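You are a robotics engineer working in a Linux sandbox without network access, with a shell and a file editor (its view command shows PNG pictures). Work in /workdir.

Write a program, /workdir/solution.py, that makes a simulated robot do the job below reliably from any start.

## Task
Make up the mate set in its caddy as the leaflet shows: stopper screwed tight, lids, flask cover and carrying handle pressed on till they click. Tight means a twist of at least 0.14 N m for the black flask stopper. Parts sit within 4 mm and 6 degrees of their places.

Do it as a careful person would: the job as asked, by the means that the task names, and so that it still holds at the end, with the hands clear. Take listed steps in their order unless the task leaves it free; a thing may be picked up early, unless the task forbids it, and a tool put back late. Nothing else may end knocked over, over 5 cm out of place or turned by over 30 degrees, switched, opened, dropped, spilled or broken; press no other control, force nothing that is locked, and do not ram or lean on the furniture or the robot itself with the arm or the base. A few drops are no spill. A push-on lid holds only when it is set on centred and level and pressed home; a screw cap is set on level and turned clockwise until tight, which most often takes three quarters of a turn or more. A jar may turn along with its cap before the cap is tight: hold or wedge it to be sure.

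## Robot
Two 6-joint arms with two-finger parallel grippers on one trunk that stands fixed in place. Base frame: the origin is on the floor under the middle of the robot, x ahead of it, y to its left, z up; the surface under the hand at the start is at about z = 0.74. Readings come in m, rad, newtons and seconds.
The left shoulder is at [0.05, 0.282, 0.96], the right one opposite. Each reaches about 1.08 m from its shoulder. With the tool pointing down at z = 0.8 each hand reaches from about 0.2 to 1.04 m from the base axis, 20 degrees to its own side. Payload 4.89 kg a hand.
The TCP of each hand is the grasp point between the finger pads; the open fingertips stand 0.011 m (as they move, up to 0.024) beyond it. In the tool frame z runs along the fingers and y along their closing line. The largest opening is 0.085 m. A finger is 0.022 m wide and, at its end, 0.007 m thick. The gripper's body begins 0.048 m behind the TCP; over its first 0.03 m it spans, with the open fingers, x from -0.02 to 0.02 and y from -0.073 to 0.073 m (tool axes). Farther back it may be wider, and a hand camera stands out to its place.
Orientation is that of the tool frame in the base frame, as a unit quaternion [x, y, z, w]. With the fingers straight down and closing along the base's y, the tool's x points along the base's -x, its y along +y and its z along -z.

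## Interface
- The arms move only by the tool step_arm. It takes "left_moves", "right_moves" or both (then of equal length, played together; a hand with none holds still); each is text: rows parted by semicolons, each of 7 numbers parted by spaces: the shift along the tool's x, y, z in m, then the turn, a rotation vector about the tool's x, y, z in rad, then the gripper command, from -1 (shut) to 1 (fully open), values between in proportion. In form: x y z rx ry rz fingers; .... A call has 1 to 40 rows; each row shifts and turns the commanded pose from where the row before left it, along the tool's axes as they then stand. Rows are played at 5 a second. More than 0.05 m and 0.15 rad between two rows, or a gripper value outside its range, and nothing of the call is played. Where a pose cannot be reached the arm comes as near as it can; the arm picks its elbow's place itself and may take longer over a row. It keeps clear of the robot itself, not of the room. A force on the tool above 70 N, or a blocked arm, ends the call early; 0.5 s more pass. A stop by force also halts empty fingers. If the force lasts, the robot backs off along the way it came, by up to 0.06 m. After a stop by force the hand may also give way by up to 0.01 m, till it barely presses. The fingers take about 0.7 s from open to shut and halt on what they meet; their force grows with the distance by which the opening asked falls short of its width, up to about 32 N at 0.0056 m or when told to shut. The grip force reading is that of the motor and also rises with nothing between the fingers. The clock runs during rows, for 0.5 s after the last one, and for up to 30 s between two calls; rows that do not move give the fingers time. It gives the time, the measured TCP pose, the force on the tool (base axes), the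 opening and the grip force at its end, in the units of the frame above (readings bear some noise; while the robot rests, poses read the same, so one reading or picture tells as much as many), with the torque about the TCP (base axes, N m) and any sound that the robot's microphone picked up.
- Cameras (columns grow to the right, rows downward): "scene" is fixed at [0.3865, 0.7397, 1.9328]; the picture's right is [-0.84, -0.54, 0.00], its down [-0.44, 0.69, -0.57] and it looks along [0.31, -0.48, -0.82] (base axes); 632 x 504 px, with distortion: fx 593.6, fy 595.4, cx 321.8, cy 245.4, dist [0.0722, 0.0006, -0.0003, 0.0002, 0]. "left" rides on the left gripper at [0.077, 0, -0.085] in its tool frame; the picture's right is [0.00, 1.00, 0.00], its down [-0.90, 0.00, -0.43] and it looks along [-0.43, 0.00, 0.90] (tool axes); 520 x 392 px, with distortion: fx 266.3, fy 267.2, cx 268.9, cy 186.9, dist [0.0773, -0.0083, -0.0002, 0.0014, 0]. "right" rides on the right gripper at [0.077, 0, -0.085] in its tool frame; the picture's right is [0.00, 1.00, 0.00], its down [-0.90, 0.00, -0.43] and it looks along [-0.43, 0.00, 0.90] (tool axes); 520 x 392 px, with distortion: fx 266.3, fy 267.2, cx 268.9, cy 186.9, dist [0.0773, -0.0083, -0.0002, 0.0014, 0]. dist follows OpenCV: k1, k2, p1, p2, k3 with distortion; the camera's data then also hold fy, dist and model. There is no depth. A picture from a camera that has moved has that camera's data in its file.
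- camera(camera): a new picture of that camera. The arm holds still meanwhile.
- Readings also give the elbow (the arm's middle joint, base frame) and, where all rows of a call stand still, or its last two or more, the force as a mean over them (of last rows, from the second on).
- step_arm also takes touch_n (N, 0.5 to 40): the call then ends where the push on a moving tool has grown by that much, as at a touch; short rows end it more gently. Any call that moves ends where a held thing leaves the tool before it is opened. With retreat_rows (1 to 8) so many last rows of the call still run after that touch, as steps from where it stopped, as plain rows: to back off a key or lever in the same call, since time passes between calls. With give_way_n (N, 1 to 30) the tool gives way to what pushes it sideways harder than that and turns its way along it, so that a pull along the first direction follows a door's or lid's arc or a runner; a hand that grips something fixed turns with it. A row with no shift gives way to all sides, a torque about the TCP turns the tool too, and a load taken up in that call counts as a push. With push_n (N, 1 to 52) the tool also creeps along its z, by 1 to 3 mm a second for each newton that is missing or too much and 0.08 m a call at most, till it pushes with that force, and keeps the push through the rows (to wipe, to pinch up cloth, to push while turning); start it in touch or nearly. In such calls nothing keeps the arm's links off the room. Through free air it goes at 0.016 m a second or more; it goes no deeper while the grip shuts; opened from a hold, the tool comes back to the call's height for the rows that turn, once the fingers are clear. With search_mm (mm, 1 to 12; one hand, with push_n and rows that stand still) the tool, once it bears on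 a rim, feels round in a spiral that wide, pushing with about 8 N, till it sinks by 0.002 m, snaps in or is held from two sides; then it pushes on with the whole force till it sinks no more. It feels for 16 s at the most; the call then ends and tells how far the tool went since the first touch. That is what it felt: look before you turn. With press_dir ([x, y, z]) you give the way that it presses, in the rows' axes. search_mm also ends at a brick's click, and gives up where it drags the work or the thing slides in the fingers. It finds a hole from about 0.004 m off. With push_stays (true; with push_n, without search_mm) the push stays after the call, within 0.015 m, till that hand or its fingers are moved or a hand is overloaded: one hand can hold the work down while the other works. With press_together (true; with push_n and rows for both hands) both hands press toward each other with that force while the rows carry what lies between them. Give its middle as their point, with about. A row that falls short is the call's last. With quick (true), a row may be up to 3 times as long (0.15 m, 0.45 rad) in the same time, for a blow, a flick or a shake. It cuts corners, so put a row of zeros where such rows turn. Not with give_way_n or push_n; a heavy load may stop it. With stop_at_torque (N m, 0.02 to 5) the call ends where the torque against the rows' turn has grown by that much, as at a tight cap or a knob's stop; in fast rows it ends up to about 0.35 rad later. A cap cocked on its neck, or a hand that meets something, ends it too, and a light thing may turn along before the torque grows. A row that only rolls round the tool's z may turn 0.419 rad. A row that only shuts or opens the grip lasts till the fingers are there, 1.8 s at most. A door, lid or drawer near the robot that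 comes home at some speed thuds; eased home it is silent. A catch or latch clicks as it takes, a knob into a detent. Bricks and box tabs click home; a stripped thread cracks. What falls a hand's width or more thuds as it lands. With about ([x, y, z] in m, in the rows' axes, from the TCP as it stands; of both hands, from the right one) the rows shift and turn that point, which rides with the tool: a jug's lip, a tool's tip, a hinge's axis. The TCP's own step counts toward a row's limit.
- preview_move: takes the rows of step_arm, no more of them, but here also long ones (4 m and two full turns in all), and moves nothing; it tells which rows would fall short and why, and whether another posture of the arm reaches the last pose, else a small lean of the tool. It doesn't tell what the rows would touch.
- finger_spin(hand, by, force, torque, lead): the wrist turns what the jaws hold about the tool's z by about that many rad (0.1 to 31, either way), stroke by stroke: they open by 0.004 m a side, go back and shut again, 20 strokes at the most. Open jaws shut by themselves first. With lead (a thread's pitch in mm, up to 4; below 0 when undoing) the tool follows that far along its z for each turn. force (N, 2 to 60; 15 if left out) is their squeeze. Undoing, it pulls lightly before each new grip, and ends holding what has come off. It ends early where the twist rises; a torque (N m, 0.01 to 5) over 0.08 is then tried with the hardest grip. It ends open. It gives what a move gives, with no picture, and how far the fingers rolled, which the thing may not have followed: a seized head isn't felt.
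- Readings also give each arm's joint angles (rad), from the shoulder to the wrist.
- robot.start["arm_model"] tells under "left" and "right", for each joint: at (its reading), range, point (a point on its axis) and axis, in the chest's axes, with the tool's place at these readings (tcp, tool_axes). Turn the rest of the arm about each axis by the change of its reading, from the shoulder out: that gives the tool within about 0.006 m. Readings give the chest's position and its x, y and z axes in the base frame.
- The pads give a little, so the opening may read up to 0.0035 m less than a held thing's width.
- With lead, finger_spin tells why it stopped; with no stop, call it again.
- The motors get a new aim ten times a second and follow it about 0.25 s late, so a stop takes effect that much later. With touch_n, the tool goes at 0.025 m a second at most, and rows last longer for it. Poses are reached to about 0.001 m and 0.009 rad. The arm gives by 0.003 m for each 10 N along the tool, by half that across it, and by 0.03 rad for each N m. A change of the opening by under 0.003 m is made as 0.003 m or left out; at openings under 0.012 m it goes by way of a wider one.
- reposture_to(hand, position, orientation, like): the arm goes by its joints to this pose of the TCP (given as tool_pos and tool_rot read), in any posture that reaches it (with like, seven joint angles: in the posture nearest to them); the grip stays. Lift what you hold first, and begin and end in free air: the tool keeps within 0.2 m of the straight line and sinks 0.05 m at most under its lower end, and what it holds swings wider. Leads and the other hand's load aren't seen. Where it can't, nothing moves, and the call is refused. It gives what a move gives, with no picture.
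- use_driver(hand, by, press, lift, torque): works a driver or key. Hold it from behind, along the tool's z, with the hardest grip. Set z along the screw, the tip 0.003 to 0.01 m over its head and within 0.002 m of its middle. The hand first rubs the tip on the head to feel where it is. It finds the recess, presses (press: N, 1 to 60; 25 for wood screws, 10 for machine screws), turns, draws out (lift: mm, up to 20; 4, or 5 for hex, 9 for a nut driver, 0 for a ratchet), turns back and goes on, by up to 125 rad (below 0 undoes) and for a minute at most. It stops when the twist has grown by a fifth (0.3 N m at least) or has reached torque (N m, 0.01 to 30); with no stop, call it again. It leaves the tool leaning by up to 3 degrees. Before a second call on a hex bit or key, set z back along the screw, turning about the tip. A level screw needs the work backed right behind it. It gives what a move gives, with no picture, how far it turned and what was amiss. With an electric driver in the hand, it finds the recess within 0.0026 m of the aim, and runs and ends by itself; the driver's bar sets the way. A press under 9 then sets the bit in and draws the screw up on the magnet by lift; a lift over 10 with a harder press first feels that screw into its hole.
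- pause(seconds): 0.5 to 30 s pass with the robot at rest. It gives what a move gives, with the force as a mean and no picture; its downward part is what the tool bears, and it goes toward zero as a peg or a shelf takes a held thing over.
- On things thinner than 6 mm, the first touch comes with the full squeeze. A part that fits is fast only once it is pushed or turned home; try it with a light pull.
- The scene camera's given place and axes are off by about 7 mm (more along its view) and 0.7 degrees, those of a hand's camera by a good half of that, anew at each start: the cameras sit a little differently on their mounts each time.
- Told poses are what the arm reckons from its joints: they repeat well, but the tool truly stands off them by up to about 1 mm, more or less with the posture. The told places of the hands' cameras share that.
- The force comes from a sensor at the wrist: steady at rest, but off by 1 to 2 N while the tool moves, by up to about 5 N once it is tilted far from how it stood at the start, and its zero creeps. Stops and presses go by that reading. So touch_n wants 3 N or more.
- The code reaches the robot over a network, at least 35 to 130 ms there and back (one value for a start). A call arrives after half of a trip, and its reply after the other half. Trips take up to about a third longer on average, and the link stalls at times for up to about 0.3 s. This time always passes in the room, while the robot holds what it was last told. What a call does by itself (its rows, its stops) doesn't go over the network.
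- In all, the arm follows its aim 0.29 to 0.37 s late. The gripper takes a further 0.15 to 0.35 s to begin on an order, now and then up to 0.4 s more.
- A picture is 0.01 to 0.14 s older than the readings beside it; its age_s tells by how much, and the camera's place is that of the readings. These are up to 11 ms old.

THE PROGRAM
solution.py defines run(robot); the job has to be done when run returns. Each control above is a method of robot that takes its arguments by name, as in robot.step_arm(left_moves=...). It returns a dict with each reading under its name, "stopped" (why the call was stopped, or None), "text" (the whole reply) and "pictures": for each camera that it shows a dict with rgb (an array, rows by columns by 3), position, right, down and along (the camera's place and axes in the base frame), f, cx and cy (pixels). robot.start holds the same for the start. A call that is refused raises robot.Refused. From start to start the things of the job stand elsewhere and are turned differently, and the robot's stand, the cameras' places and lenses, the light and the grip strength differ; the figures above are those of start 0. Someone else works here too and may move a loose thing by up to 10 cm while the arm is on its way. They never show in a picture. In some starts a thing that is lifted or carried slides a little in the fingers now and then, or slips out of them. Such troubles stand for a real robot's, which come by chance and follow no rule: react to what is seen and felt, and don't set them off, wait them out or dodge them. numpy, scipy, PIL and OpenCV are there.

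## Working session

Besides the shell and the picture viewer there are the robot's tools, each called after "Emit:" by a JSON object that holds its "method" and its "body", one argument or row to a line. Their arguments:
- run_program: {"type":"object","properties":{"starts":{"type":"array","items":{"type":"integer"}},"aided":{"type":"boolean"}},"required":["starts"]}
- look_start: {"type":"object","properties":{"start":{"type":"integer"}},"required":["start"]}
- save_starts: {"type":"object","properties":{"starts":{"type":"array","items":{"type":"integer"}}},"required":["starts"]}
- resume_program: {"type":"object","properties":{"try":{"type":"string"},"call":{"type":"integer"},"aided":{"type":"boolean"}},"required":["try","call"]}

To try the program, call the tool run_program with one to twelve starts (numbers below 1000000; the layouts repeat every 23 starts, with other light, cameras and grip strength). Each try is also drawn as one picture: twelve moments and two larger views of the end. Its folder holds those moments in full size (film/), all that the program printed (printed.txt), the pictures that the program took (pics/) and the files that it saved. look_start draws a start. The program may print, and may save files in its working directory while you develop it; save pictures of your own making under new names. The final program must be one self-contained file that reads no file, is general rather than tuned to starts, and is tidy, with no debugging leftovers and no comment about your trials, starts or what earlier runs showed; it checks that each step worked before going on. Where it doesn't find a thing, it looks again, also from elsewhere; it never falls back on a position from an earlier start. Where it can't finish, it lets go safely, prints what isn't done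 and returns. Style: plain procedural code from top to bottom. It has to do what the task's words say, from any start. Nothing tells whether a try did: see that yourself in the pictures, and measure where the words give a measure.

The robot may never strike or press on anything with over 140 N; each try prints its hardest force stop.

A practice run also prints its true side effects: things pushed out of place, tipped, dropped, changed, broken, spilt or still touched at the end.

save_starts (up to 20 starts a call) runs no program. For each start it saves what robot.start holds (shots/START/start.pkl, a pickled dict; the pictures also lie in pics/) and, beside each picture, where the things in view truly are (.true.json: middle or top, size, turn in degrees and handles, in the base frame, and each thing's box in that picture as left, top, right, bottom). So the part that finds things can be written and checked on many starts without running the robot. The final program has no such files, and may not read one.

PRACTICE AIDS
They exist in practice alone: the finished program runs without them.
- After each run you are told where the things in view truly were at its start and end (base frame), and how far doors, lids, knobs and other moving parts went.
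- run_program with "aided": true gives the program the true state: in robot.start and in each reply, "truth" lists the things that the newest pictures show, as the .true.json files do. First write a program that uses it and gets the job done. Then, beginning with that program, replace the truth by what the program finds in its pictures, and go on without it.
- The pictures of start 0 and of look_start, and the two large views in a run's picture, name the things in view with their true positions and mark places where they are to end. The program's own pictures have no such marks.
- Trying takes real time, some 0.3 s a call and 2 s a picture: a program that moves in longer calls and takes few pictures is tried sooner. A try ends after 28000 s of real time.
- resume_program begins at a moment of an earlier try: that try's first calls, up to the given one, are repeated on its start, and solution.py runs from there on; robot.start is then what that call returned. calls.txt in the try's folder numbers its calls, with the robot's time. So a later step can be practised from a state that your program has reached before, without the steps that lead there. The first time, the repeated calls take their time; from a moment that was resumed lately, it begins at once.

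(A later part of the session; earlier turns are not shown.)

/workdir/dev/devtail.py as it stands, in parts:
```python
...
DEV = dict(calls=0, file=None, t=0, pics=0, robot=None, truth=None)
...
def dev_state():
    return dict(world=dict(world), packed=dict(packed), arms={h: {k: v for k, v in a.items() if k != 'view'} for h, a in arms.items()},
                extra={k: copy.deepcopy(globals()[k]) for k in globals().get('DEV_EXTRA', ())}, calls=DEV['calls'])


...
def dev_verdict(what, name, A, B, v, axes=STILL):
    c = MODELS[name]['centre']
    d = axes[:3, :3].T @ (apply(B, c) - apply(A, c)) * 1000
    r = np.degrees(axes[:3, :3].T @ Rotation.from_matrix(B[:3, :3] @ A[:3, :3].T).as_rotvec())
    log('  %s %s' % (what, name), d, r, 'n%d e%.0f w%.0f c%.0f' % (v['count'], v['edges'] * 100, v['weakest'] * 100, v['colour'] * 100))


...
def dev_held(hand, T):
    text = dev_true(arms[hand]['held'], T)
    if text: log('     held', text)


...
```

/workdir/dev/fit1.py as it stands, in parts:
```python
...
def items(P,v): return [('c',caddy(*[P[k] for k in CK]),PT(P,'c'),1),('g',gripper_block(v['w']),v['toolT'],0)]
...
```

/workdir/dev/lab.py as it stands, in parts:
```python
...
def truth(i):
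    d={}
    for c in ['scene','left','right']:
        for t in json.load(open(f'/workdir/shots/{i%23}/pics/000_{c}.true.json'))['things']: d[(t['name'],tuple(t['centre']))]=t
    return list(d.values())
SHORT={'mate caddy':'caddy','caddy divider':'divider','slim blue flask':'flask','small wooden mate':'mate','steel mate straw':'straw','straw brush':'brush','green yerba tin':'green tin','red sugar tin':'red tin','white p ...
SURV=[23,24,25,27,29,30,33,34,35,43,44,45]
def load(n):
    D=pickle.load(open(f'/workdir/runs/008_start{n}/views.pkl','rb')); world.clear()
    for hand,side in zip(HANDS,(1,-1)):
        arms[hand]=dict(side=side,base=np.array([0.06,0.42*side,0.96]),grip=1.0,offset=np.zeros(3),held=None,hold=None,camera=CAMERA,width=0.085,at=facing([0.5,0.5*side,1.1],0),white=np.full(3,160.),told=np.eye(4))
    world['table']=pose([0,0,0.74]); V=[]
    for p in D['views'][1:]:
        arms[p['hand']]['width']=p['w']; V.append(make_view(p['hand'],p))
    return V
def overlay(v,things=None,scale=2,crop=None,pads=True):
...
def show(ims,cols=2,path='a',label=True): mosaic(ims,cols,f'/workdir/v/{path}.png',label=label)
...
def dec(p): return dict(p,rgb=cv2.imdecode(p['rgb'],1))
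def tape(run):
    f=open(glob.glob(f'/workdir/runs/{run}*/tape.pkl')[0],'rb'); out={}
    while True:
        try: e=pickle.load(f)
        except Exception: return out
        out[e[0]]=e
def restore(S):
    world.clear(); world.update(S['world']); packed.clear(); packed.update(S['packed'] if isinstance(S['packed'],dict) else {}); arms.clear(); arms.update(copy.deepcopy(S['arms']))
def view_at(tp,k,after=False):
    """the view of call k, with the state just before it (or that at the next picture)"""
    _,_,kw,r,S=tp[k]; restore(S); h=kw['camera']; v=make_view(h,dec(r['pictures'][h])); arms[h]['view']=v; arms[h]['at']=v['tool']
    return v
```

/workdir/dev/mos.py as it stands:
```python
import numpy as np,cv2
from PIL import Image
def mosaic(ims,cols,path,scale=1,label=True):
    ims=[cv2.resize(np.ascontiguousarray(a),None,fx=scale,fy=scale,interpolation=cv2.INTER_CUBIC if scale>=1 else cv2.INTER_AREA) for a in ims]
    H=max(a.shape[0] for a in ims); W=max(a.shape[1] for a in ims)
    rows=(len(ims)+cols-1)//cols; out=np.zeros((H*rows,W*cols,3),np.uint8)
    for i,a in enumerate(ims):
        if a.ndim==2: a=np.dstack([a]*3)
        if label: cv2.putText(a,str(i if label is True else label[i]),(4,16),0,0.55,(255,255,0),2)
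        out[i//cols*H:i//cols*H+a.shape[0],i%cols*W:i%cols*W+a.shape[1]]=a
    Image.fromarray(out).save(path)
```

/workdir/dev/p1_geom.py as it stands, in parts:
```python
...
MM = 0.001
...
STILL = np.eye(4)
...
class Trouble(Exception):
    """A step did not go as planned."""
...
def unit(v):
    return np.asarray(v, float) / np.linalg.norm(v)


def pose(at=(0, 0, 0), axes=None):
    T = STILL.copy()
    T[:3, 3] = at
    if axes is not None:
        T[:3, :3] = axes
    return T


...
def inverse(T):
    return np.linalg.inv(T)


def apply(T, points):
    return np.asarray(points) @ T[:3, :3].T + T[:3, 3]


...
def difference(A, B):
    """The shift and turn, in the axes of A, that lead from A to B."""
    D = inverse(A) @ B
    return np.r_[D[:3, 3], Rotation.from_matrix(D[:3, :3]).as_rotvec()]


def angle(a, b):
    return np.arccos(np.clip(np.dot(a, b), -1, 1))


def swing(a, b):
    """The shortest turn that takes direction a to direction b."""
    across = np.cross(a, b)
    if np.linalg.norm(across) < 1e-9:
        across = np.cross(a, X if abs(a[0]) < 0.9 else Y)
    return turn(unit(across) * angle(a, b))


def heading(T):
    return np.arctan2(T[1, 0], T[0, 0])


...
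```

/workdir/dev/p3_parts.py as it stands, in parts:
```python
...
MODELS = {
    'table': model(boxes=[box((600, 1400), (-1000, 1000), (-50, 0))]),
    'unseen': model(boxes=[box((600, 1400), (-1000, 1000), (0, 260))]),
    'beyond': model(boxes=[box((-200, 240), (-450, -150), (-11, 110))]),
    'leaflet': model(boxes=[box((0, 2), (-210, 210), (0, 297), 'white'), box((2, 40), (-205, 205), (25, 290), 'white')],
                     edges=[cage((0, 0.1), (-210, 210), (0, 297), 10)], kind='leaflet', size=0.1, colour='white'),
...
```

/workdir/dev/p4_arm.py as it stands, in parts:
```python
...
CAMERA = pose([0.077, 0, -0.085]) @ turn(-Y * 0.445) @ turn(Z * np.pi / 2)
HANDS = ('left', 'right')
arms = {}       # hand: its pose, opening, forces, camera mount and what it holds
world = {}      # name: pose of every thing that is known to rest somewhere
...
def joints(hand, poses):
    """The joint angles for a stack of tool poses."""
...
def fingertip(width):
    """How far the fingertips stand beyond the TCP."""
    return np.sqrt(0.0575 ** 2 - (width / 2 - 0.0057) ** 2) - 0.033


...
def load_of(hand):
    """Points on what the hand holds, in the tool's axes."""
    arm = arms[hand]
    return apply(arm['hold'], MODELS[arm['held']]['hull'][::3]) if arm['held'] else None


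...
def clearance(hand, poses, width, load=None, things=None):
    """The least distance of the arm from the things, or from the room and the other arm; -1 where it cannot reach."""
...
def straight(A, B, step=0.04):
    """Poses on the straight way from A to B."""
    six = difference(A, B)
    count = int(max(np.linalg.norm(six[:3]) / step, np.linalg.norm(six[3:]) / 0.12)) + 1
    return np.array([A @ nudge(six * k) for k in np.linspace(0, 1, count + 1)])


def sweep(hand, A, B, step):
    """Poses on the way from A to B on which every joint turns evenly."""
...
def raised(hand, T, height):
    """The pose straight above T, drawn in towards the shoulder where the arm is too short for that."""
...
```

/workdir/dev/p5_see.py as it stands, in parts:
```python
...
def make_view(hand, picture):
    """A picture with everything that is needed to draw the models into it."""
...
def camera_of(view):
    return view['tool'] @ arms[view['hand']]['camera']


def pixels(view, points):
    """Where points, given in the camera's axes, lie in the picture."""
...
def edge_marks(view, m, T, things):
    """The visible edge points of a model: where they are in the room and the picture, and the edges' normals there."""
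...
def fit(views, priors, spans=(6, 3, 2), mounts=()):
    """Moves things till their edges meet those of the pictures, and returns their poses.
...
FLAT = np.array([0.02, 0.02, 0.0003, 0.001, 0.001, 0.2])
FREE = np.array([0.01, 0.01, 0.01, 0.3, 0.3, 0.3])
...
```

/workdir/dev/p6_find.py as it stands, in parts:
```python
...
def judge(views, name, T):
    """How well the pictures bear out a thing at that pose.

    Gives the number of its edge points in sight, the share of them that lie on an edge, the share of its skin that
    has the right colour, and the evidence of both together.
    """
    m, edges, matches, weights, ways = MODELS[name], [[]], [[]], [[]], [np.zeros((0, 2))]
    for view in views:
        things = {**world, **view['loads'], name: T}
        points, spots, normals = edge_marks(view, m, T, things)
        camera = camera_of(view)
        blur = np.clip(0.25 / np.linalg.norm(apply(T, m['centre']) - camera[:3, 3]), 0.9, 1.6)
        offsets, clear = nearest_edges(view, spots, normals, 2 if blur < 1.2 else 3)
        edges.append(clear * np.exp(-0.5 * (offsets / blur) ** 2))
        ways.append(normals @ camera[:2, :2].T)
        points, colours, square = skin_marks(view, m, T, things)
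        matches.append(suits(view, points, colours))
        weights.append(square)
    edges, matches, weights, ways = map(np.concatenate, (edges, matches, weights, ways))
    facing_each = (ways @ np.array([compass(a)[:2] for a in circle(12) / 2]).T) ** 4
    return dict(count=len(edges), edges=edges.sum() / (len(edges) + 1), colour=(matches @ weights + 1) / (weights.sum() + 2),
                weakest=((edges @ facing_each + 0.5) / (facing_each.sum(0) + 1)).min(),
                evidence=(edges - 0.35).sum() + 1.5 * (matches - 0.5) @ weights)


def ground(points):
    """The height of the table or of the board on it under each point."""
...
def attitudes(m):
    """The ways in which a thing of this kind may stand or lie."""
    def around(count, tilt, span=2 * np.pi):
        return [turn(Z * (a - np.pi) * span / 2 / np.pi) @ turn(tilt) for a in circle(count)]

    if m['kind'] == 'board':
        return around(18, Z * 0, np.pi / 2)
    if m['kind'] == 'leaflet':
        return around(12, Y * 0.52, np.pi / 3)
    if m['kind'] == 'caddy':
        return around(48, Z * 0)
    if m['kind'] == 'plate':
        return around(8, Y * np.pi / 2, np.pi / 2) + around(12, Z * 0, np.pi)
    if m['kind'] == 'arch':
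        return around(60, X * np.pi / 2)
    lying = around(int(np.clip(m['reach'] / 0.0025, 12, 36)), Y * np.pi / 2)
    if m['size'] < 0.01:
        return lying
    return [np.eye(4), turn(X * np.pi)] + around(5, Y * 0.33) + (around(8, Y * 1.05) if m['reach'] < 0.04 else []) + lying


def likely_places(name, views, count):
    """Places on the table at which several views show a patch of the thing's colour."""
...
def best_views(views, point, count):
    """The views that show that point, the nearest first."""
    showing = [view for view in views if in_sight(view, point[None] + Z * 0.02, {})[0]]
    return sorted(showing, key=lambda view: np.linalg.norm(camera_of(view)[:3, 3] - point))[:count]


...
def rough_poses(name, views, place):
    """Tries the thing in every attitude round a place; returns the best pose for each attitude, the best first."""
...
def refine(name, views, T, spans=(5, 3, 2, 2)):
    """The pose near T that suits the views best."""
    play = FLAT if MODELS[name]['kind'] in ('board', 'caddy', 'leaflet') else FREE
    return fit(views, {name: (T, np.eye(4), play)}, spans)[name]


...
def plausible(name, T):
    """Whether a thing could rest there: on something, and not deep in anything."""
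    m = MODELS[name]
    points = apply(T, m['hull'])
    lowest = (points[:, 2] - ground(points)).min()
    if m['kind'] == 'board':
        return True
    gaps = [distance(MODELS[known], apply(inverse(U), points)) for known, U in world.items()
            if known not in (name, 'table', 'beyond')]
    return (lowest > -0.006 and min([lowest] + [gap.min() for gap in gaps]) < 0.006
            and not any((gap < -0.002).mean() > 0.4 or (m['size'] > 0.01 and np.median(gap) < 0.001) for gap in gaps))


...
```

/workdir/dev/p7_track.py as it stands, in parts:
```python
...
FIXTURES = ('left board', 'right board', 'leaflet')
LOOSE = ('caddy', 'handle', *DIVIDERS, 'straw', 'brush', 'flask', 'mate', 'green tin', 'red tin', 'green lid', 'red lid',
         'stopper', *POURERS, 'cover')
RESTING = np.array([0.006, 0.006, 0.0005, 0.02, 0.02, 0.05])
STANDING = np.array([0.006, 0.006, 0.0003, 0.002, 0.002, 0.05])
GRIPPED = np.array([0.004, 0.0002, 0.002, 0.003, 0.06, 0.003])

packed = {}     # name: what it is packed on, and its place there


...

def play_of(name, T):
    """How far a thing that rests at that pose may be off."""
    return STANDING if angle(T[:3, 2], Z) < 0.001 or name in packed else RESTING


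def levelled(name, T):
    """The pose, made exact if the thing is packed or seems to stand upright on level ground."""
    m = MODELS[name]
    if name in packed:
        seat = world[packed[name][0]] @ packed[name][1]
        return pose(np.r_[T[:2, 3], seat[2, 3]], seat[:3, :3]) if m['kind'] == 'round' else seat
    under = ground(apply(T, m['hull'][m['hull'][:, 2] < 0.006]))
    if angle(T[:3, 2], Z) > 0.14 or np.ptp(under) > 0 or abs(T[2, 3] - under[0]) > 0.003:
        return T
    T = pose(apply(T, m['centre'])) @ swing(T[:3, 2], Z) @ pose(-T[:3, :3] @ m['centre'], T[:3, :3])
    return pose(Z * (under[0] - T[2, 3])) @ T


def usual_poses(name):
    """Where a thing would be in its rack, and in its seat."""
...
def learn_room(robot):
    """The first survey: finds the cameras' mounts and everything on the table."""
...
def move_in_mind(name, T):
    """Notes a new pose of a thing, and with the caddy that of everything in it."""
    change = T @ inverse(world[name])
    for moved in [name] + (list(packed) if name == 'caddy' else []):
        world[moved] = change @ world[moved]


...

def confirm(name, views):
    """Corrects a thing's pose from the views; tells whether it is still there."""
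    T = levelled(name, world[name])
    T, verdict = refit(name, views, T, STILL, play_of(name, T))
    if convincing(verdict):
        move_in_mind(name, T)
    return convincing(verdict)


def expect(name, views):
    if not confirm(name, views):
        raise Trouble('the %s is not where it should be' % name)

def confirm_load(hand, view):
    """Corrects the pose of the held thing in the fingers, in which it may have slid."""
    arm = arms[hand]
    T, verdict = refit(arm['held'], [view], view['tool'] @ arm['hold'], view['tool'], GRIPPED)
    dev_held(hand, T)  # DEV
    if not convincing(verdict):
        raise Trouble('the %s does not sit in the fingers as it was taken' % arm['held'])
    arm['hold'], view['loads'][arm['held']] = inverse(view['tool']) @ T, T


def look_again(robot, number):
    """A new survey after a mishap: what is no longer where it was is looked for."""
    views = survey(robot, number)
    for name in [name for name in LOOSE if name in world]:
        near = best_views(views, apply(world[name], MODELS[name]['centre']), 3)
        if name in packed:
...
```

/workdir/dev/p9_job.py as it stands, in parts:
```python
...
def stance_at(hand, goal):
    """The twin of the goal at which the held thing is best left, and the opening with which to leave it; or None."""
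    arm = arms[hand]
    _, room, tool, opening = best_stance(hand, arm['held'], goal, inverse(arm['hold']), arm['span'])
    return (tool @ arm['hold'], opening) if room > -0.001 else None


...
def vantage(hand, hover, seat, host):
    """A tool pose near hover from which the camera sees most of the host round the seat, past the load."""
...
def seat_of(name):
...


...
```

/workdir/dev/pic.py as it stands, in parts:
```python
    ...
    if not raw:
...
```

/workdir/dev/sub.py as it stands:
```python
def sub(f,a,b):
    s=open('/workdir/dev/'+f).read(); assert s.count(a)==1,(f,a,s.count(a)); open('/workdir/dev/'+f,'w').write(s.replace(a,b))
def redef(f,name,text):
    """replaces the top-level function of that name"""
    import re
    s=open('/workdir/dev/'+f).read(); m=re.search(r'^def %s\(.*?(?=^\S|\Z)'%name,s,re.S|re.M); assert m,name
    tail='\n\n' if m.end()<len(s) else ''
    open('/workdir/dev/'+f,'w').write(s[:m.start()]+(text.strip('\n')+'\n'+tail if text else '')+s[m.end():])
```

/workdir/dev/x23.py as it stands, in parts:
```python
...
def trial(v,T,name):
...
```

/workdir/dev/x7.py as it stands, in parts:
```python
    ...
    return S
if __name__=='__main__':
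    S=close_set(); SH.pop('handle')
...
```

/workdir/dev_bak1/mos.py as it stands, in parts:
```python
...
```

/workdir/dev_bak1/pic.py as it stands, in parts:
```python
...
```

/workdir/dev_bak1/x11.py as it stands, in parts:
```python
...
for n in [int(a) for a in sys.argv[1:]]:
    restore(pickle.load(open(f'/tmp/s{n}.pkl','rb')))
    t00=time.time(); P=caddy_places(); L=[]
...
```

```bash
cd /workdir; export OMP_NUM_THREADS=1; python - <<'EOF'
exec(open('/workdir/dev/sub.py').read())
redef('p7_track.py','refit','')
redef('p7_track.py','confirm','''
def confirm(name, views):
    """Corrects a thing's pose from the views; tells whether it is still there. A far fit must beat a near one clearly."""
    T = levelled(name, world[name])
    near, far = (fitted(name, views, T, STILL, play_of(name, T), spans) for spans in (NEAR, FAR))
    best = far if far['merit'] > near['merit'] + 0.15 else near
    dev_verdict('far' if best is far else 'near', name, T, best['pose'], best)  # DEV
    if borne_out(best):
        move_in_mind(name, best['pose'])
    return borne_out(best)
''')
redef('p7_track.py','confirm_load','''
def confirm_load(hand, view):
    """Corrects the pose of the held thing in the fingers, in which it may have slid or swung."""
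    arm, tool = arms[hand], view['tool']
    name, before = arm['held'], tool @ arm['hold']
    trials = [fitted(name, [view], tool @ pose(Z * slide * MM) @ arm['hold'], tool, GRIPPED, spans)
              for slide, spans in ((0, NEAR), (0, FAR), (3, NEAR), (6, NEAR), (9, NEAR), (12, FAR))]
    changes = [difference(tool, trial['pose'] @ inverse(arm['hold'])) for trial in trials]
    best = trials[np.argmax([trial['merit'] - np.abs(change) @ [50, 0, 5, 0, 1, 0] for trial, change in zip(trials, changes)])]
    dev_verdict('load', name, before, best['pose'], best, tool)  # DEV
    dev_held(hand, best['pose'])  # DEV
    if not borne_out(best):
        raise Trouble('the %s does not sit in the fingers as it was taken' % name)
    arm['hold'], view['loads'][name] = inverse(tool) @ best['pose'], best['pose']
''')
sub('p7_track.py','''    name, before = arm['held'], tool @ arm['hold']
''','''    name = arm['held']
''')
sub('p7_track.py',"dev_verdict('load', name, before,","dev_verdict('load', name, tool @ arm['hold'],")
sub('p7_track.py','def confirm(name, views):','''def fitted(name, views, T, axes, play, spans):
    """The verdict on the pose near T that the views show, with that pose."""
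    T = fit(views, {name: (T, axes, play)}, spans)[name]
    verdict = judge(views, name, T)
    return dict(verdict, pose=T, merit=verdict['edges'] + verdict['weakest'])


def borne_out(verdict):
    """Enough for a thing that is expected at that very place, even in shade."""
    return verdict['count'] > 12 and verdict['edges'] > 0.4 and verdict['edges'] + verdict['colour'] > 0.88


def confirm(name, views):''')
sub('p7_track.py',"\npacked = {}","NEAR, FAR = (3, 2, 2), (12, 8, 5, 3, 2)     # how many pixels off an edge is looked for, round by round\n\npacked = {}")
EOF
cat > /tmp/y.py <<'EOF'
exec(open('/workdir/dev/lab.py').read())
tp=tape('016_start54'); v=view_at(tp,144); S=pickle.load(open('/workdir/runs/016_start54/state_144.pkl','rb')); 
h='left'; arm=arms[h]; print(arm['at'][:3,3],difference(STILL,arm['hold'])*1000, arms['right']['at'][:3,3])
name='divider 2'; seat,op=stance_at(h,seat_of(name)); hov=pose(Z*0.058)@seat@inverse(arm['hold'])
arm['view']=v if v['hand']==h else view_at(tp,[k for k in tp if k<144 and tp[k][1]=='camera' and tp[k][2]['camera']=='left'][-1])
restore(S); arms[h]['view']=arm['view']; arm=arms[h]
g=vantage(h,hov,seat,'caddy'); print(g[:3,3],clearance(h,np.array([arm['at'],g,hov]),arm['width'],load_of(h))*1000,np.degrees(joints(h,np.array([arm['at'],g]))))
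for height in np.arange(0.9,1.3,0.06):
    up,down=raised(h,arm['at'],height),raised(h,g,height)
    legs=(straight(arm['at'],up,0.01),sweep(h,up,down,0.02),straight(down,g,0.01)); print(height,[round(clearance(h,l,arm['width'],load_of(h)).min()*1000,1) for l in legs])
EOF
python /tmp/y.py
```

```text
[0.7 0.5 1.1] [    6.6     0.1    60.      2.1 -2888.7     2.3] [ 0.7 -0.2  1.1]
[ 0.8 -0.1  0.9] [40. 20. 20.] [[-18.5  22.   69.7  91.7  90.  -18.5]
 [ 21.7  59.9  41.1 102.1  75.6 -85.1]]
0.9 [np.float64(40.0), np.float64(40.0), np.float64(20.0)]
0.96 [np.float64(40.0), np.float64(40.0), np.float64(20.0)]
1.02 [np.float64(40.0), np.float64(40.0), np.float64(20.0)]
1.0799999999999998 [np.float64(40.0), np.float64(40.0), np.float64(20.0)]
1.1399999999999997 [np.float64(40.0), np.float64(40.0), np.float64(20.0)]
1.1999999999999997 [np.float64(40.0), np.float64(40.0), np.float64(20.0)]
1.2599999999999998 [np.float64(40.0), np.float64(40.0), np.float64(20.0)]
```

```bash
cd /workdir; export OMP_NUM_THREADS=1; S=1.2 python dev/pic.py 016_start55 198r 201r; cat > /tmp/y.py <<'EOF'
exec(open('/workdir/dev/lab.py').read())
tp=tape('016_start55')
for k in (200,202,203,204):
    r=tp[k][3]; print(k,r['left_tool_pos'],r['left_gripper_width'],r['left_force'],r['stopped'])
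print(fingertip(0.0686),fingertip(0.076),fingertip(0.085),fingertip(0))
for k,e in tp.items():
    if e[1]=='camera' and 190<k<330:
        th=e[3]['truth']; th=th['things'] if isinstance(th,dict) else th
        t=[(t['centre'],t['yaw']) for t in th if 'divider' in t['name'] and t['tilt']>20]
        if t and t!=globals().get('last'): print(k,t); last=t
EOF
python /tmp/y.py; grep -n -A3 "^plan" runs/016_start55/log.txt | grep "plan divider 3"
```

```text
200 [0.8042, 0.2824, 0.7727] 0.076 [-0.8, 0.4, 0.4] None
202 [0.8049, 0.2812, 0.7801] 0.0 [0.0, -0.2, 1.7] stopped in row 1 (left hand): the held thing left the tool; the commanded pose is now the measured one
203 [0.8049, 0.2809, 0.7797] 0.076 [-0.3, 0.1, 0.0] None
204 [0.8057, 0.2807, 0.8499] 0.076 [-0.2, -0.2, 0.1] None
0.016882762553812117 0.014570579142995518 0.011181557238286656 0.0242167807552994
191 [([0.778, 0.28, 0.754], 168.0)]
208 [([0.779, 0.278, 0.754], 41.0)]
252 [([0.781, 0.274, 0.754], 40.0)]
296 [([0.782, 0.264, 0.754], 39.0)]
111:plan divider 3 left pitch 0 lean 0/0 roll 9/-87 open 85/85 room 8.2/5.2 to [760.1  17.3 748.5]
246:plan divider 3 left pitch 10 lean 10/10 roll 0/-90 open 83/85 room 5.8/4.0 to [762.1  16.5 748. ]
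308:plan divider 3 left pitch 90 lean 2/0 roll 5/139 open 76/85 room 2.3/3.0 to [889.3 227.7 753.6]
374:plan divider 3 left pitch 90 lean 1/0 roll 4/139 open 76/85 room 2.4/3.0 to [889.3 227.7 753.6]
439:plan divider 3 left pitch 90 lean 1/0 roll 4/139 open 76/85 room 2.7/3.0 to [889.3 227.7 753.6]
505:plan divider 3 left pitch 90 lean 1/0 roll 4/139 open 85/85 room 2.6/3.0 to [889.3 227.7 753.6]
```

View /workdir/v/a.png

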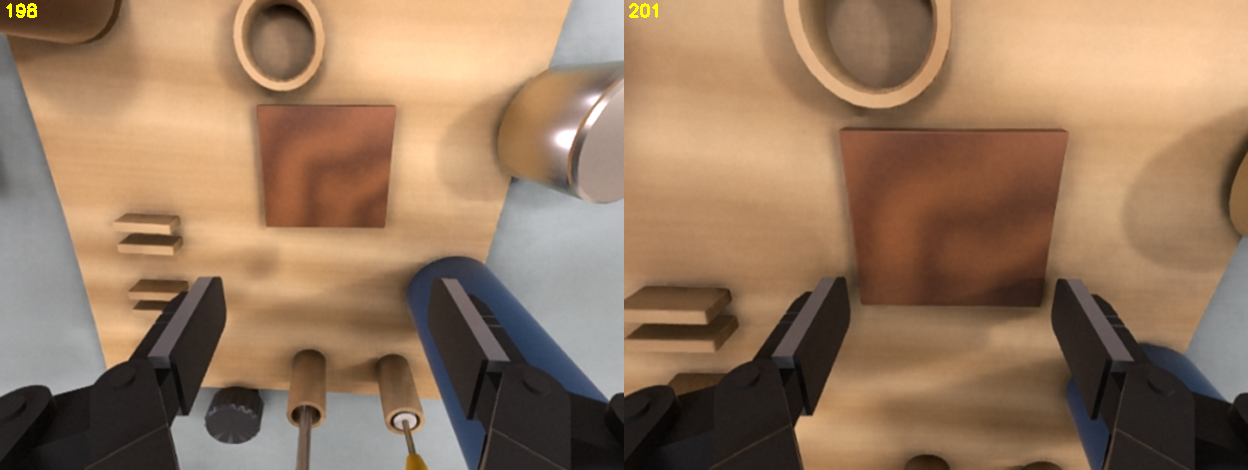

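```bash
cd /workdir; export OMP_NUM_THREADS=1 OPENBLAS_NUM_THREADS=1; cat > dev/x10.py <<'EOF'
# offline: learn_room on saved surveys (numbers = run 008, names = tapes); prints what differs from the truth
exec(open('/workdir/dev/lab.py').read())
def load_any(a):
    if '_' not in a: return int(a),[load(int(a)),[]]
    load(23); tp=tape(a); V=[]
    for k,(_,nm,kw,r,S) in tp.items():
        if nm=='camera':
            if 'unseen' not in S['world']: break
            h=kw['camera']; arms[h]['width']=S['arms'][h]['width']; V.append(make_view(h,dec(r['pictures'][h])))
    return int(a.split('start')[1]),[V[:12],V[12:]]
def faults(n):
    out=[]
    for name in FIXTURES+LOOSE:
        if name not in world: out.append(name+' MISSING'); continue
        T=world[name]; c=apply(T,MODELS[name]['centre']); tr=[x for x in truth(n) if SHORT.get(x['name'])==name.rstrip(' 123')]
        if name=='leaflet' and (abs(T[0,3]-1.085)>0.025 or abs(heading(T))>0.15): out.append('leaflet %s y%.0f'%(T[:3,3]*1000,np.degrees(heading(T))))
        if not tr or name=='caddy': continue
        x=min(tr,key=lambda x:np.linalg.norm(x['centre']-c)); d=(c-x['centre'])*1000; t=np.degrees(angle(T[:3,2],Z))
        if np.linalg.norm(d)>4 or abs(t-x['tilt'])>10: out.append('%s %s T%.0f/%d'%(name,d.round(),t,x['tilt']))
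    return out
ALL=[str(n) for n in SURV]+['011_start%d'%n for n in (13,16,18)]+['016_start%d'%n for n in (49,51,54,55,60,63)]
if __name__=='__main__' and 'NOMAIN' not in globals():
  for a in sys.argv[1:] if sys.argv[1] not in 'AB' else ALL['AB'.index(sys.argv[1])::2]:
    n,V=load_any(a); t0=time.time()
    survey=lambda r,k:V[k]; glide=lambda *a,**k:None; dev_report=lambda v:None
    learn_room(None); print(a,'(%d) %.0fs'%(n%23,time.time()-t0),'; '.join(faults(n)),flush=True); pickle.dump(dev_state(),open(f'/tmp/s{n}.pkl','wb'))
EOF
sed -i "s/held=None,hold=None,camera=CAMERA,width/held=None,hold=None,clicked=False,camera=CAMERA,width/" dev/lab.py
(python dev/x10.py A > /tmp/a.txt 2>&1 & python dev/x10.py B > /tmp/b.txt 2>&1; wait); cat /tmp/a.txt /tmp/b.txt
```

```text
23 (0) 29s 
25 (2) 35s leaflet [1094.9  138.4  740.7] y10; brush [-2. -1. -5.] T0/0; green tin [ 3.  1. -5.] T89/90
29 (6) 23s cover [ 436. -553.    8.] T53/22
33 (10) 41s flask [ -0. -15.  -3.] T89/90; stopper [-5.  0. -5.] T32/90; cover [ 331. -555.    3.] T55/0
35 (12) 33s stopper [-3.  5. -4.] T33/62; cover [ 293. -512.    7.] T56/0
44 (21) 52s brush [-0.  1. -4.] T0/0; stopper [-3.  1. -7.] T13/90
011_start13 (13) 37s cover [  96. -198.    6.] T57/15
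011_start18 (18) 41s 
016_start51 (5) 34s 
016_start55 (9) 30s brush [-2.  1. -3.] T0/0
016_start63 (17) 28s 
24 (1) 32s brush [-0. -1. -4.] T0/0
27 (4) 26s leaflet [1049.5  229.1  740.5] y-3
30 (7) 26s 
34 (11) 32s 
43 (20) 50s leaflet [1054.6  127.4  740.5] y-6; flask MISSING; red lid [-0.  5.  4.] T25/0
45 (22) 37s 
011_start16 (16) 34s cover [ 384. -514.    7.] T58/21
016_start49 (3) 20s 
016_start54 (8) 27s leaflet [1086.1   35.6  740.5] y9
016_start60 (14) 38s leaflet [1080.2  134.5  740.7] y-16; stopper [-6.  3. -7.] T28/90
```

```bash
cd /workdir; export OMP_NUM_THREADS=1 OPENBLAS_NUM_THREADS=1; cat > dev/x24.py <<'EOF'
# x24.py survey:name ... shows the found pose and the true place of a thing in its nearest views
NOMAIN=1; exec(open('/workdir/dev/x10.py').read())
ims=[];labs=[]
for arg in sys.argv[1:]:
    a,name=arg.split(':'); name=name.replace('-',' '); n,V=load_any(a); V=V[0]+V[1]; restore(pickle.load(open(f'/tmp/s{n}.pkl','rb')))
    tr=[np.array(x['centre']) for x in truth(n) if SHORT.get(x['name'])==name.rstrip(' 123')][:1]
    c=[apply(world[name],MODELS[name]['centre'])] if name in world else []
    if name in world: print(arg,c[0]*1000,{k:round(float(x),2) for k,x in judge(best_views(V,c[0],4),name,world[name]).items()})
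    P=c+[t for t in tr if not c or np.linalg.norm(t-c[0])>0.03]
    for p in P:
        for v in best_views(V,p,4//len(P)):
            u=pixels(v,apply(inverse(camera_of(v)),p[None]))[0]; r=max((MODELS[name]['reach']+0.025)*266/np.linalg.norm(p-camera_of(v)[:3,3]),20); sc=300/(2*r)
            im=overlay(v,{name:world[name]} if name in world else {'caddy':world['caddy']},scale=sc,crop=[max(u[0]-r,0),max(u[1]-r,0),u[0]+r,u[1]+r],pads=False); ims.append(cv2.resize(im,(300,300))); labs.append(arg)
show(ims,4,label=labs)
EOF
python dev/x24.py 29:cover 011_start13:cover 43:flask
```

```text
29:cover [1109.4 -212.7  776.8] {'count': 325.0, 'edges': 0.64, 'colour': 0.77, 'weakest': 0.49, 'evidence': 116.23}
011_start13:cover [1075.   217.2  772.7] {'count': 317.0, 'edges': 0.56, 'colour': 0.78, 'weakest': 0.32, 'evidence': 86.14}
```

View /workdir/v/a.png

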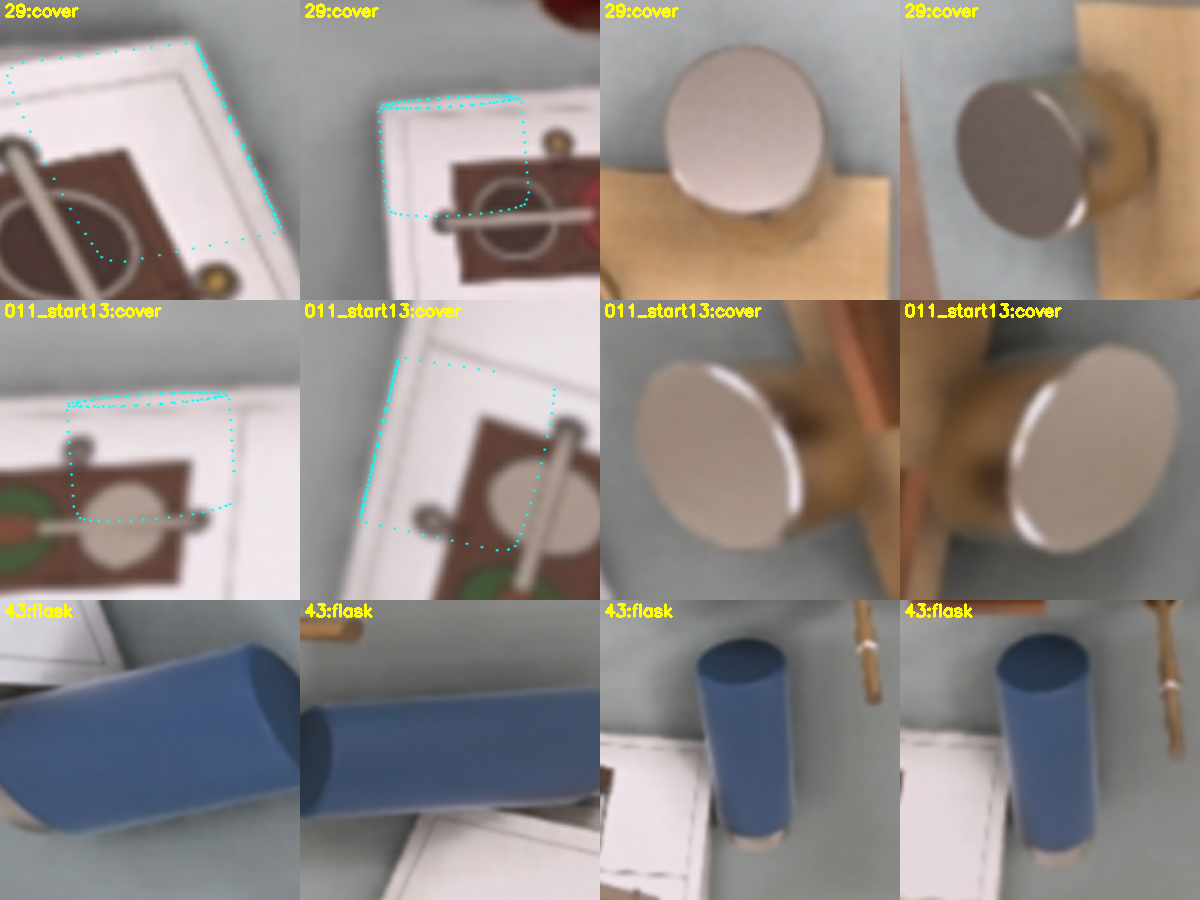

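```bash
cd /workdir; export OMP_NUM_THREADS=1 OPENBLAS_NUM_THREADS=1; cat > /tmp/y.py <<'EOF'
NOMAIN=1; exec(open('/workdir/dev/x10.py').read())
ims=[];labs=[]
for a in ['43','016_start60']:
    n,V=load_any(a); V=V[0]; restore(pickle.load(open(f'/tmp/s{n}.pkl','rb')))
    c=apply(world['leaflet'],MODELS['leaflet']['centre'])
    print([int(len(edge_marks(v,MODELS['leaflet'],world['leaflet'],world)[0])) for v in V])
    for i in (1,4,7):
        ims.append(overlay(V[i],{'leaflet':world['leaflet']},scale=0.85,pads=False)); labs.append('%s %d'%(a,i))
show(ims,3,label=labs)
EOF
python /tmp/y.py
```

```text
[96, 167, 17, 69, 85, 0, 67, 89, 0, 67, 75, 0]
[96, 152, 15, 61, 77, 0, 30, 81, 0, 69, 78, 0]
```

View /workdir/v/a.png

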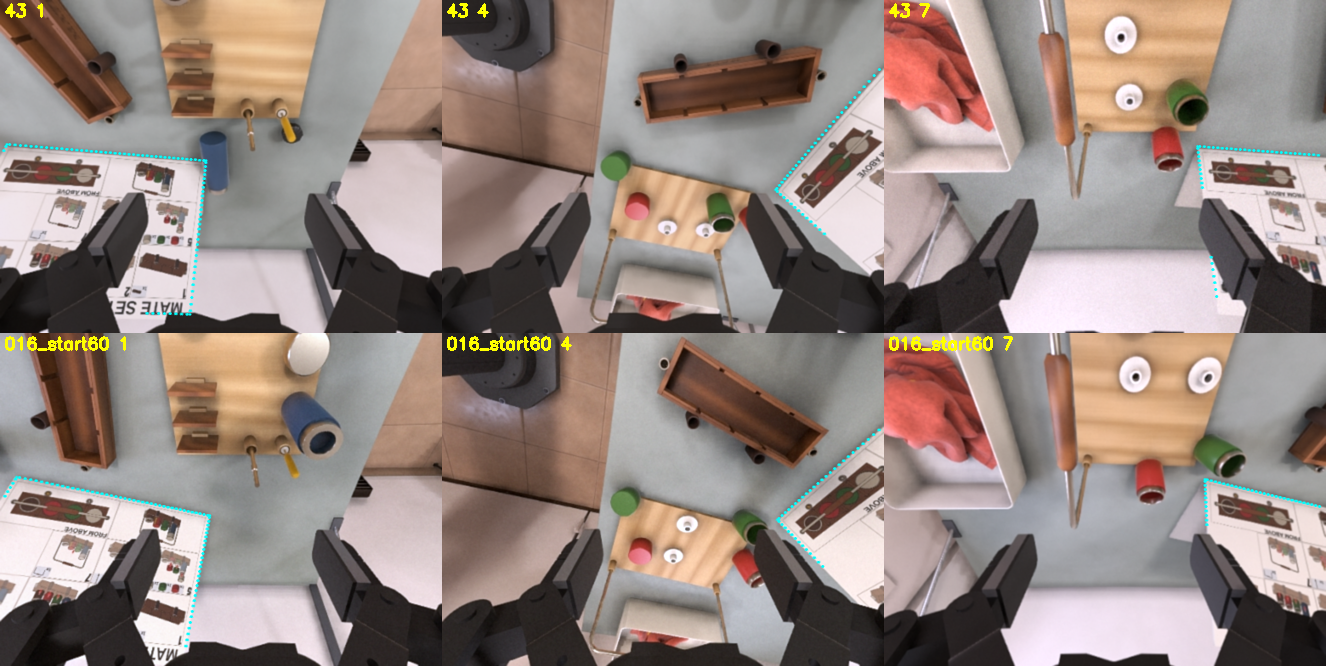

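View /workdir/shots/20/pics/000_scene.png

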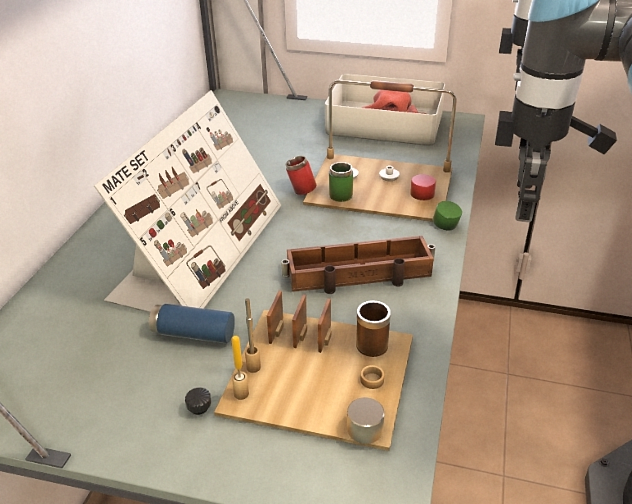

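```bash
cd /workdir; export OMP_NUM_THREADS=1 OPENBLAS_NUM_THREADS=1; cat > dev/x25.py <<'EOF'
# x25.py survey:name ... verbose search
NOMAIN=1; exec(open('/workdir/dev/x10.py').read())
for arg in sys.argv[1:]:
    a,name=arg.split(':'); name=name.replace('-',' '); n,V=load_any(a); V=V[0]; restore(pickle.load(open(f'/tmp/s{n}.pkl','rb'))); world.pop(name,None); m=MODELS[name]
    x=[x for x in truth(n) if SHORT.get(x['name'])==name.rstrip(' 123')][0]; print(arg,x['centre'],x['tilt'],x['yaw'])
    for place in likely_places(name,V,5):
        near=best_views(V,place,4); print(' place',place*1000,len(near))
        if np.linalg.norm(place-x['centre'])>0.06: continue
        for T in rough_poses(name,near,place)[:int(os.environ.get('N',5))]:
            U=refine(name,near,T,(9,6,3,2) if m['reach']>0.1 else (5,3,2,2)); j=judge(near,name,U)
            print('   ',(apply(T,m['centre'])-x['centre'])*1000,T[:3,2],'->',(apply(U,m['centre'])-x['centre'])*1000,'T%.0f'%np.degrees(angle(U[:3,2],Z)),'n%d e%.0f w%.0f c%.0f ev%.0f'%(j['count'],j['edges']*100,j['weakest']*100,j['colour']*100,j['evidence']),plausible(name,U))
EOF
python dev/x25.py 43:flask 33:flask 44:stopper 016_start60:stopper
```

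```text
43:flask [1.067, 0.362, 0.767] 90 93.0
 place [1039.5  361.1  765. ] 4
    [-0.1 -0.9  0.6] [ 1. -0.  0.] -> [ 3.5 -2.4 -5.8] T89 n508 e61 w57 c96 ev249 False
    [-6.1 -0.9  0.6] [-1. -0.  0.] -> [ 1.2 -3.6 -8.6] T86 n679 e43 w36 c87 ev123 False
    [-0.4  2.2  0.6] [1.  0.2 0. ] -> [ 3.6 -2.3 -5.8] T88 n510 e61 w57 c96 ev248 False
    [-35.7   6.   49.1] [0.3 0.2 0.9] -> [-26.3   4.   36.2] T20 n593 e30 w26 c87 ev53 False
    [-51.9  -0.9  44. ] [ 0. -0. -1.] -> [-41.7  -3.5  28.6] T177 n547 e33 w29 c75 ev46 False
 place [1118.4  366.8  765. ] 3
    [-0.3 -3.3  0.6] [-1. -0.  0.] -> [-0.3 -2.8 -4.1] T87 n522 e42 w37 c84 ev84 False
    [30.1 -3.3  0.6] [ 1. -0.  0.] -> [33.3 -2.   4.3] T83 n374 e27 w6 c78 ev23 True
    [31.   0.7 44. ] [0. 0. 1.] -> [29.8 -0.1 43. ] T2 n422 e28 w3 c68 ev-3 True
    [10.1  0.7 49.1] [-0.3 -0.   0.9] -> [14.8  1.2 41.7] T14 n460 e32 w11 c84 ev10 False
    [18.9  0.7 44. ] [ 0. -0. -1.] -> [22.1  0.9 39.4] T179 n363 e34 w3 c51 ev-2 True
 place [1142.6  640.   765. ] 3
33:flask [0.853, 0.481, 0.767] 90 179.0
 place [852.1 456.4 765. ] 4
    [ 0.7 -1.4  0.6] [0.1 1.  0. ] -> [ 0.4  0.1 -4.3] T88 n499 e59 w53 c95 ev239 False
    [ -2.4 -27.6   0.6] [-0.1 -1.   0. ] -> [ -0.4 -30.1  -2.3] T88 n565 e51 w49 c81 ev181 False
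    [ 1.6 -1.4  0.6] [-0.1  1.   0. ] -> [ 0.4  0.1 -4.3] T88 n495 e59 w53 c95 ev238 False
    [  0.7 -15.4   0.6] [ 0.1 -1.   0. ] -> [ -0.  -14.9  -3.2] T89 n588 e44 w25 c90 ev161 True
    [-17.7  -6.1   0.6] [-0.3  1.   0. ] -> [-18.6  -4.9   3.1] T84 n434 e21 w20 c71 ev-5 True
 place [854.2 526.  765. ] 4
    [-0.4 -2.6  0.6] [-0.1 -1.   0. ] -> [-0.1  0.1 -2.7] T88 n688 e40 w33 c78 ev115 True
    [-1.3 -2.6  0.6] [ 0.1 -1.   0. ] -> [-0.1  0.  -2.6] T89 n686 e40 w33 c78 ev114 True
    [ 2.8 23.6  0.6] [0.1 1.  0. ] -> [ 0.4 26.4 -3. ] T92 n584 e28 w7 c78 ev35 True
    [-0.4 23.6  0.6] [-0.1  1.   0. ] -> [ 0.4 26.4 -3. ] T92 n584 e28 w7 c78 ev36 True
    [ 8.7 -6.   0.6] [-0.3 -1.   0. ] -> [12.1 -7.1 -2.2] T89 n689 e20 w15 c65 ev-63 True
44:stopper [0.643, 0.412, 0.76] 90 86.0
 place [642.2 409.8 754. ] 4
    [-1.6 -2.7 -2.1] [0.3 0.2 0.9] -> [-6.5  1.6 -7.8] T28 n331 e60 w56 c87 ev116 False
    [-1.6  2.4 -2.1] [ 0.3 -0.2  0.9] -> [-6.5  1.6 -8.3] T27 n331 e58 w53 c88 ev113 False
    [ 0.2  1.7 -2.1] [-0.3 -0.   0.9] -> [-2.7  0.7 -7.3] T13 n354 e57 w52 c81 ev107 True
    [-1.2  1.9 -5.5] [0. 0. 1.] -> [-6.4  1.7 -8.9] T25 n329 e59 w54 c87 ev113 False
    [-0.4  2.7 -2.1] [-0.1 -0.3  0.9] -> [-6.   1.9 -9.2] T24 n331 e58 w53 c89 ev112 False
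 place [1149.8  601.6  754. ] 4
 place [826.  481.5 758.4] 4
 place [927. 196. 754.] 4
 place [872.5  56.5 754. ] 4
016_start60:stopper [0.644, 0.461, 0.76] 90 -90.0
 place [644.2 460.  754. ] 4
    [-0.2 -0.9 -5.5] [0. 0. 1.] -> [-5.3  3.6 -8.4] T24 n321 e57 w53 c87 ev105 False
    [-0.6 -1.5 -2.1] [0.3 0.2 0.9] -> [-5.5  3.2 -7.4] T26 n323 e58 w53 c88 ev110 False
    [-0.6 -0.4 -2.1] [ 0.3 -0.2  0.9] -> [-5.4  3.4 -7.1] T28 n329 e57 w53 c88 ev109 True
    [ 0.6  3.9 -2.1] [-0.1 -0.3  0.9] -> [-4.9  3.6 -7.8] T25 n328 e57 w52 c88 ev109 False
    [ 1.2 -1.1 -2.1] [-0.3 -0.   0.9] -> [-1.9  2.2 -5.1] T15 n353 e56 w48 c82 ev102 True
 place [1154.3  649.6  754. ] 3
 place [ 988.  -147.   758.1] 4
 place [908.7  63.6 754. ] 4
 place [768.7  92.7 754. ] 4
```

```bash
cd /workdir; export OMP_NUM_THREADS=1 OPENBLAS_NUM_THREADS=1; python - <<'EOF'
exec(open('/workdir/dev/sub.py').read())
sub('p6_find.py',"""        camera = camera_of(view)
        blur = np.clip""","""        apart = np.unique(spots // 3 @ [1, 1000], return_index=True)[1]
        camera, spots, normals = camera_of(view), spots[apart], normals[apart]
        blur = np.clip""")
sub('p6_find.py',"points, spots, normals = edge_marks(view, m, T, things)\n        apart","_, spots, normals = edge_marks(view, m, T, things)\n        apart")
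redef('p6_find.py','refine','''
def headroom(name, T):
    """How far each point of a thing stands over the ground."""
    points = apply(T, MODELS[name]['hull'])
    return points[:, 2] - ground(points)


def refine(name, views, T, spans):
    """The pose near T that suits the views best without sinking into the ground."""
    if MODELS[name]['kind'] in ('board', 'caddy', 'leaflet'):
        return fit(views, {name: (T, STILL, FLAT)}, spans)[name]
    T = fit(views, {name: (T, STILL, FREE)}, spans)[name]
    for _ in range(2):
        depth = world['table'][2, 3] - apply(T, MODELS[name]['hull'])[:, 2].min()
        depth = max(depth, -np.percentile(headroom(name, T), 3))
        if depth > 0.001:
            T = fit(views, {name: (pose(Z * depth) @ T, STILL, FREE * [1, 1, 0.001, 1, 1, 1])}, (3, 2))[name]
    return T
''')
sub('p6_find.py',"""    points = apply(T, m['hull'])
    lowest = (points[:, 2] - ground(points)).min()
    if m['kind'] == 'board':
        return True
""","""    if m['kind'] == 'board':
        return True
    points, lowest = apply(T, m['hull']), np.percentile(headroom(name, T), 1)
""")
redef('p7_track.py','play_of','''
def play_of(name, T):
    """How far a thing that rests at that pose may be off."""
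    return STANDING if name in packed or abs(T[2, 2]) > 1 - 1e-9 or abs(T[2, 2]) < 1e-9 else RESTING
''')
redef('p7_track.py','levelled','''
def levelled(name, T):
    """The pose, made exact if the thing is packed or seems to stand or lie on level ground."""
    m = MODELS[name]
    if name in packed:
        seat = world[packed[name][0]] @ packed[name][1]
        return pose(np.r_[T[:2, 3], seat[2, 3]], seat[:3, :3]) if m['kind'] == 'round' else seat
    up = unit(T[2, :3] * (np.abs(T[2, :3]) > 0.12))
    level = T @ pose(m['centre']) @ swing(up, T[2, :3]) @ pose(-m['centre'])
    points = apply(level, m['hull'])
    under = ground(points[points[:, 2] < points[:, 2].min() + 0.006])
    gap = points[:, 2].min() - under[0]
    return pose(-Z * gap) @ level if abs(up[2]) in (0, 1) and np.ptp(under) == 0 and abs(gap) < 0.003 else T
''')
EOF
sed -i "s/if name=='leaflet' and .*$/pass/" dev/x10.py
(python dev/x10.py A > /tmp/a.txt 2>&1 & python dev/x10.py B > /tmp/b.txt 2>&1; wait); cat /tmp/a.txt /tmp/b.txt
```

```text
23 (0) 43s 
25 (2) 43s brush [-2. -1. -5.] T0/0
29 (6) 25s 
33 (10) 34s stopper [-3. -3. -5.] T180/90
35 (12) 59s stopper [-0.  2.  1.] T164/62
44 (21) 45s brush [-0.  1. -4.] T0/0; stopper [-6.  1. -2.] T32/90
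011_start13 (13) 37s 
011_start18 (18) 35s 
016_start51 (5) 31s 
016_start55 (9) 44s 
016_start63 (17) 48s straw [-1.  1.  5.] T0/0
24 (1) 46s brush [-0. -1. -4.] T0/0
27 (4) 38s 
30 (7) 29s 
34 (11) 45s 
43 (20) 60s green tin [ 1. -0. -9.] T6/0; red lid [298.  43.  -2.] T7/0
45 (22) 39s 
011_start16 (16) 38s 
016_start49 (3) 24s 
016_start54 (8) 18s 
016_start60 (14) 27s stopper [-5.  2. -2.] T31/90
```

```bash
cd /workdir; export OMP_NUM_THREADS=1 OPENBLAS_NUM_THREADS=1; sed -i 's/and abs(gap) < 0.003 else T/and abs(gap) < 0.006 else T/' dev/p7_track.py; cat > /tmp/y.py <<'EOF'
NOMAIN=1; exec(open('/workdir/dev/x10.py').read())
n,V=load_any('43'); V=V[0]; restore(pickle.load(open(f'/tmp/s{n}.pkl','rb')))
print(world['right board'][:3,3], heading(world['right board']),[difference(CAMERA,arms[h]['camera'])*1000 for h in HANDS])
print(judge(V,'right board',world['right board']))
show([overlay(V[i],scale=1.2) for i in (6,7)],2)
EOF
python /tmp/y.py
```

```text
[ 0.8 -0.2  0.8] 0.0014658804163043188 [array([  1.5,   1.9,  -3.3, -12.5,  -1.3,  -6.3]), array([ -3.1,  -0.6,   0.3, -13.9,   2.4,   2. ])]
{'count': 1058, 'edges': np.float64(0.8184355154067343), 'colour': np.float64(0.8198525892309159), 'weakest': np.float64(0.793496803452666), 'evidence': np.float64(738.1209649926118)}
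```

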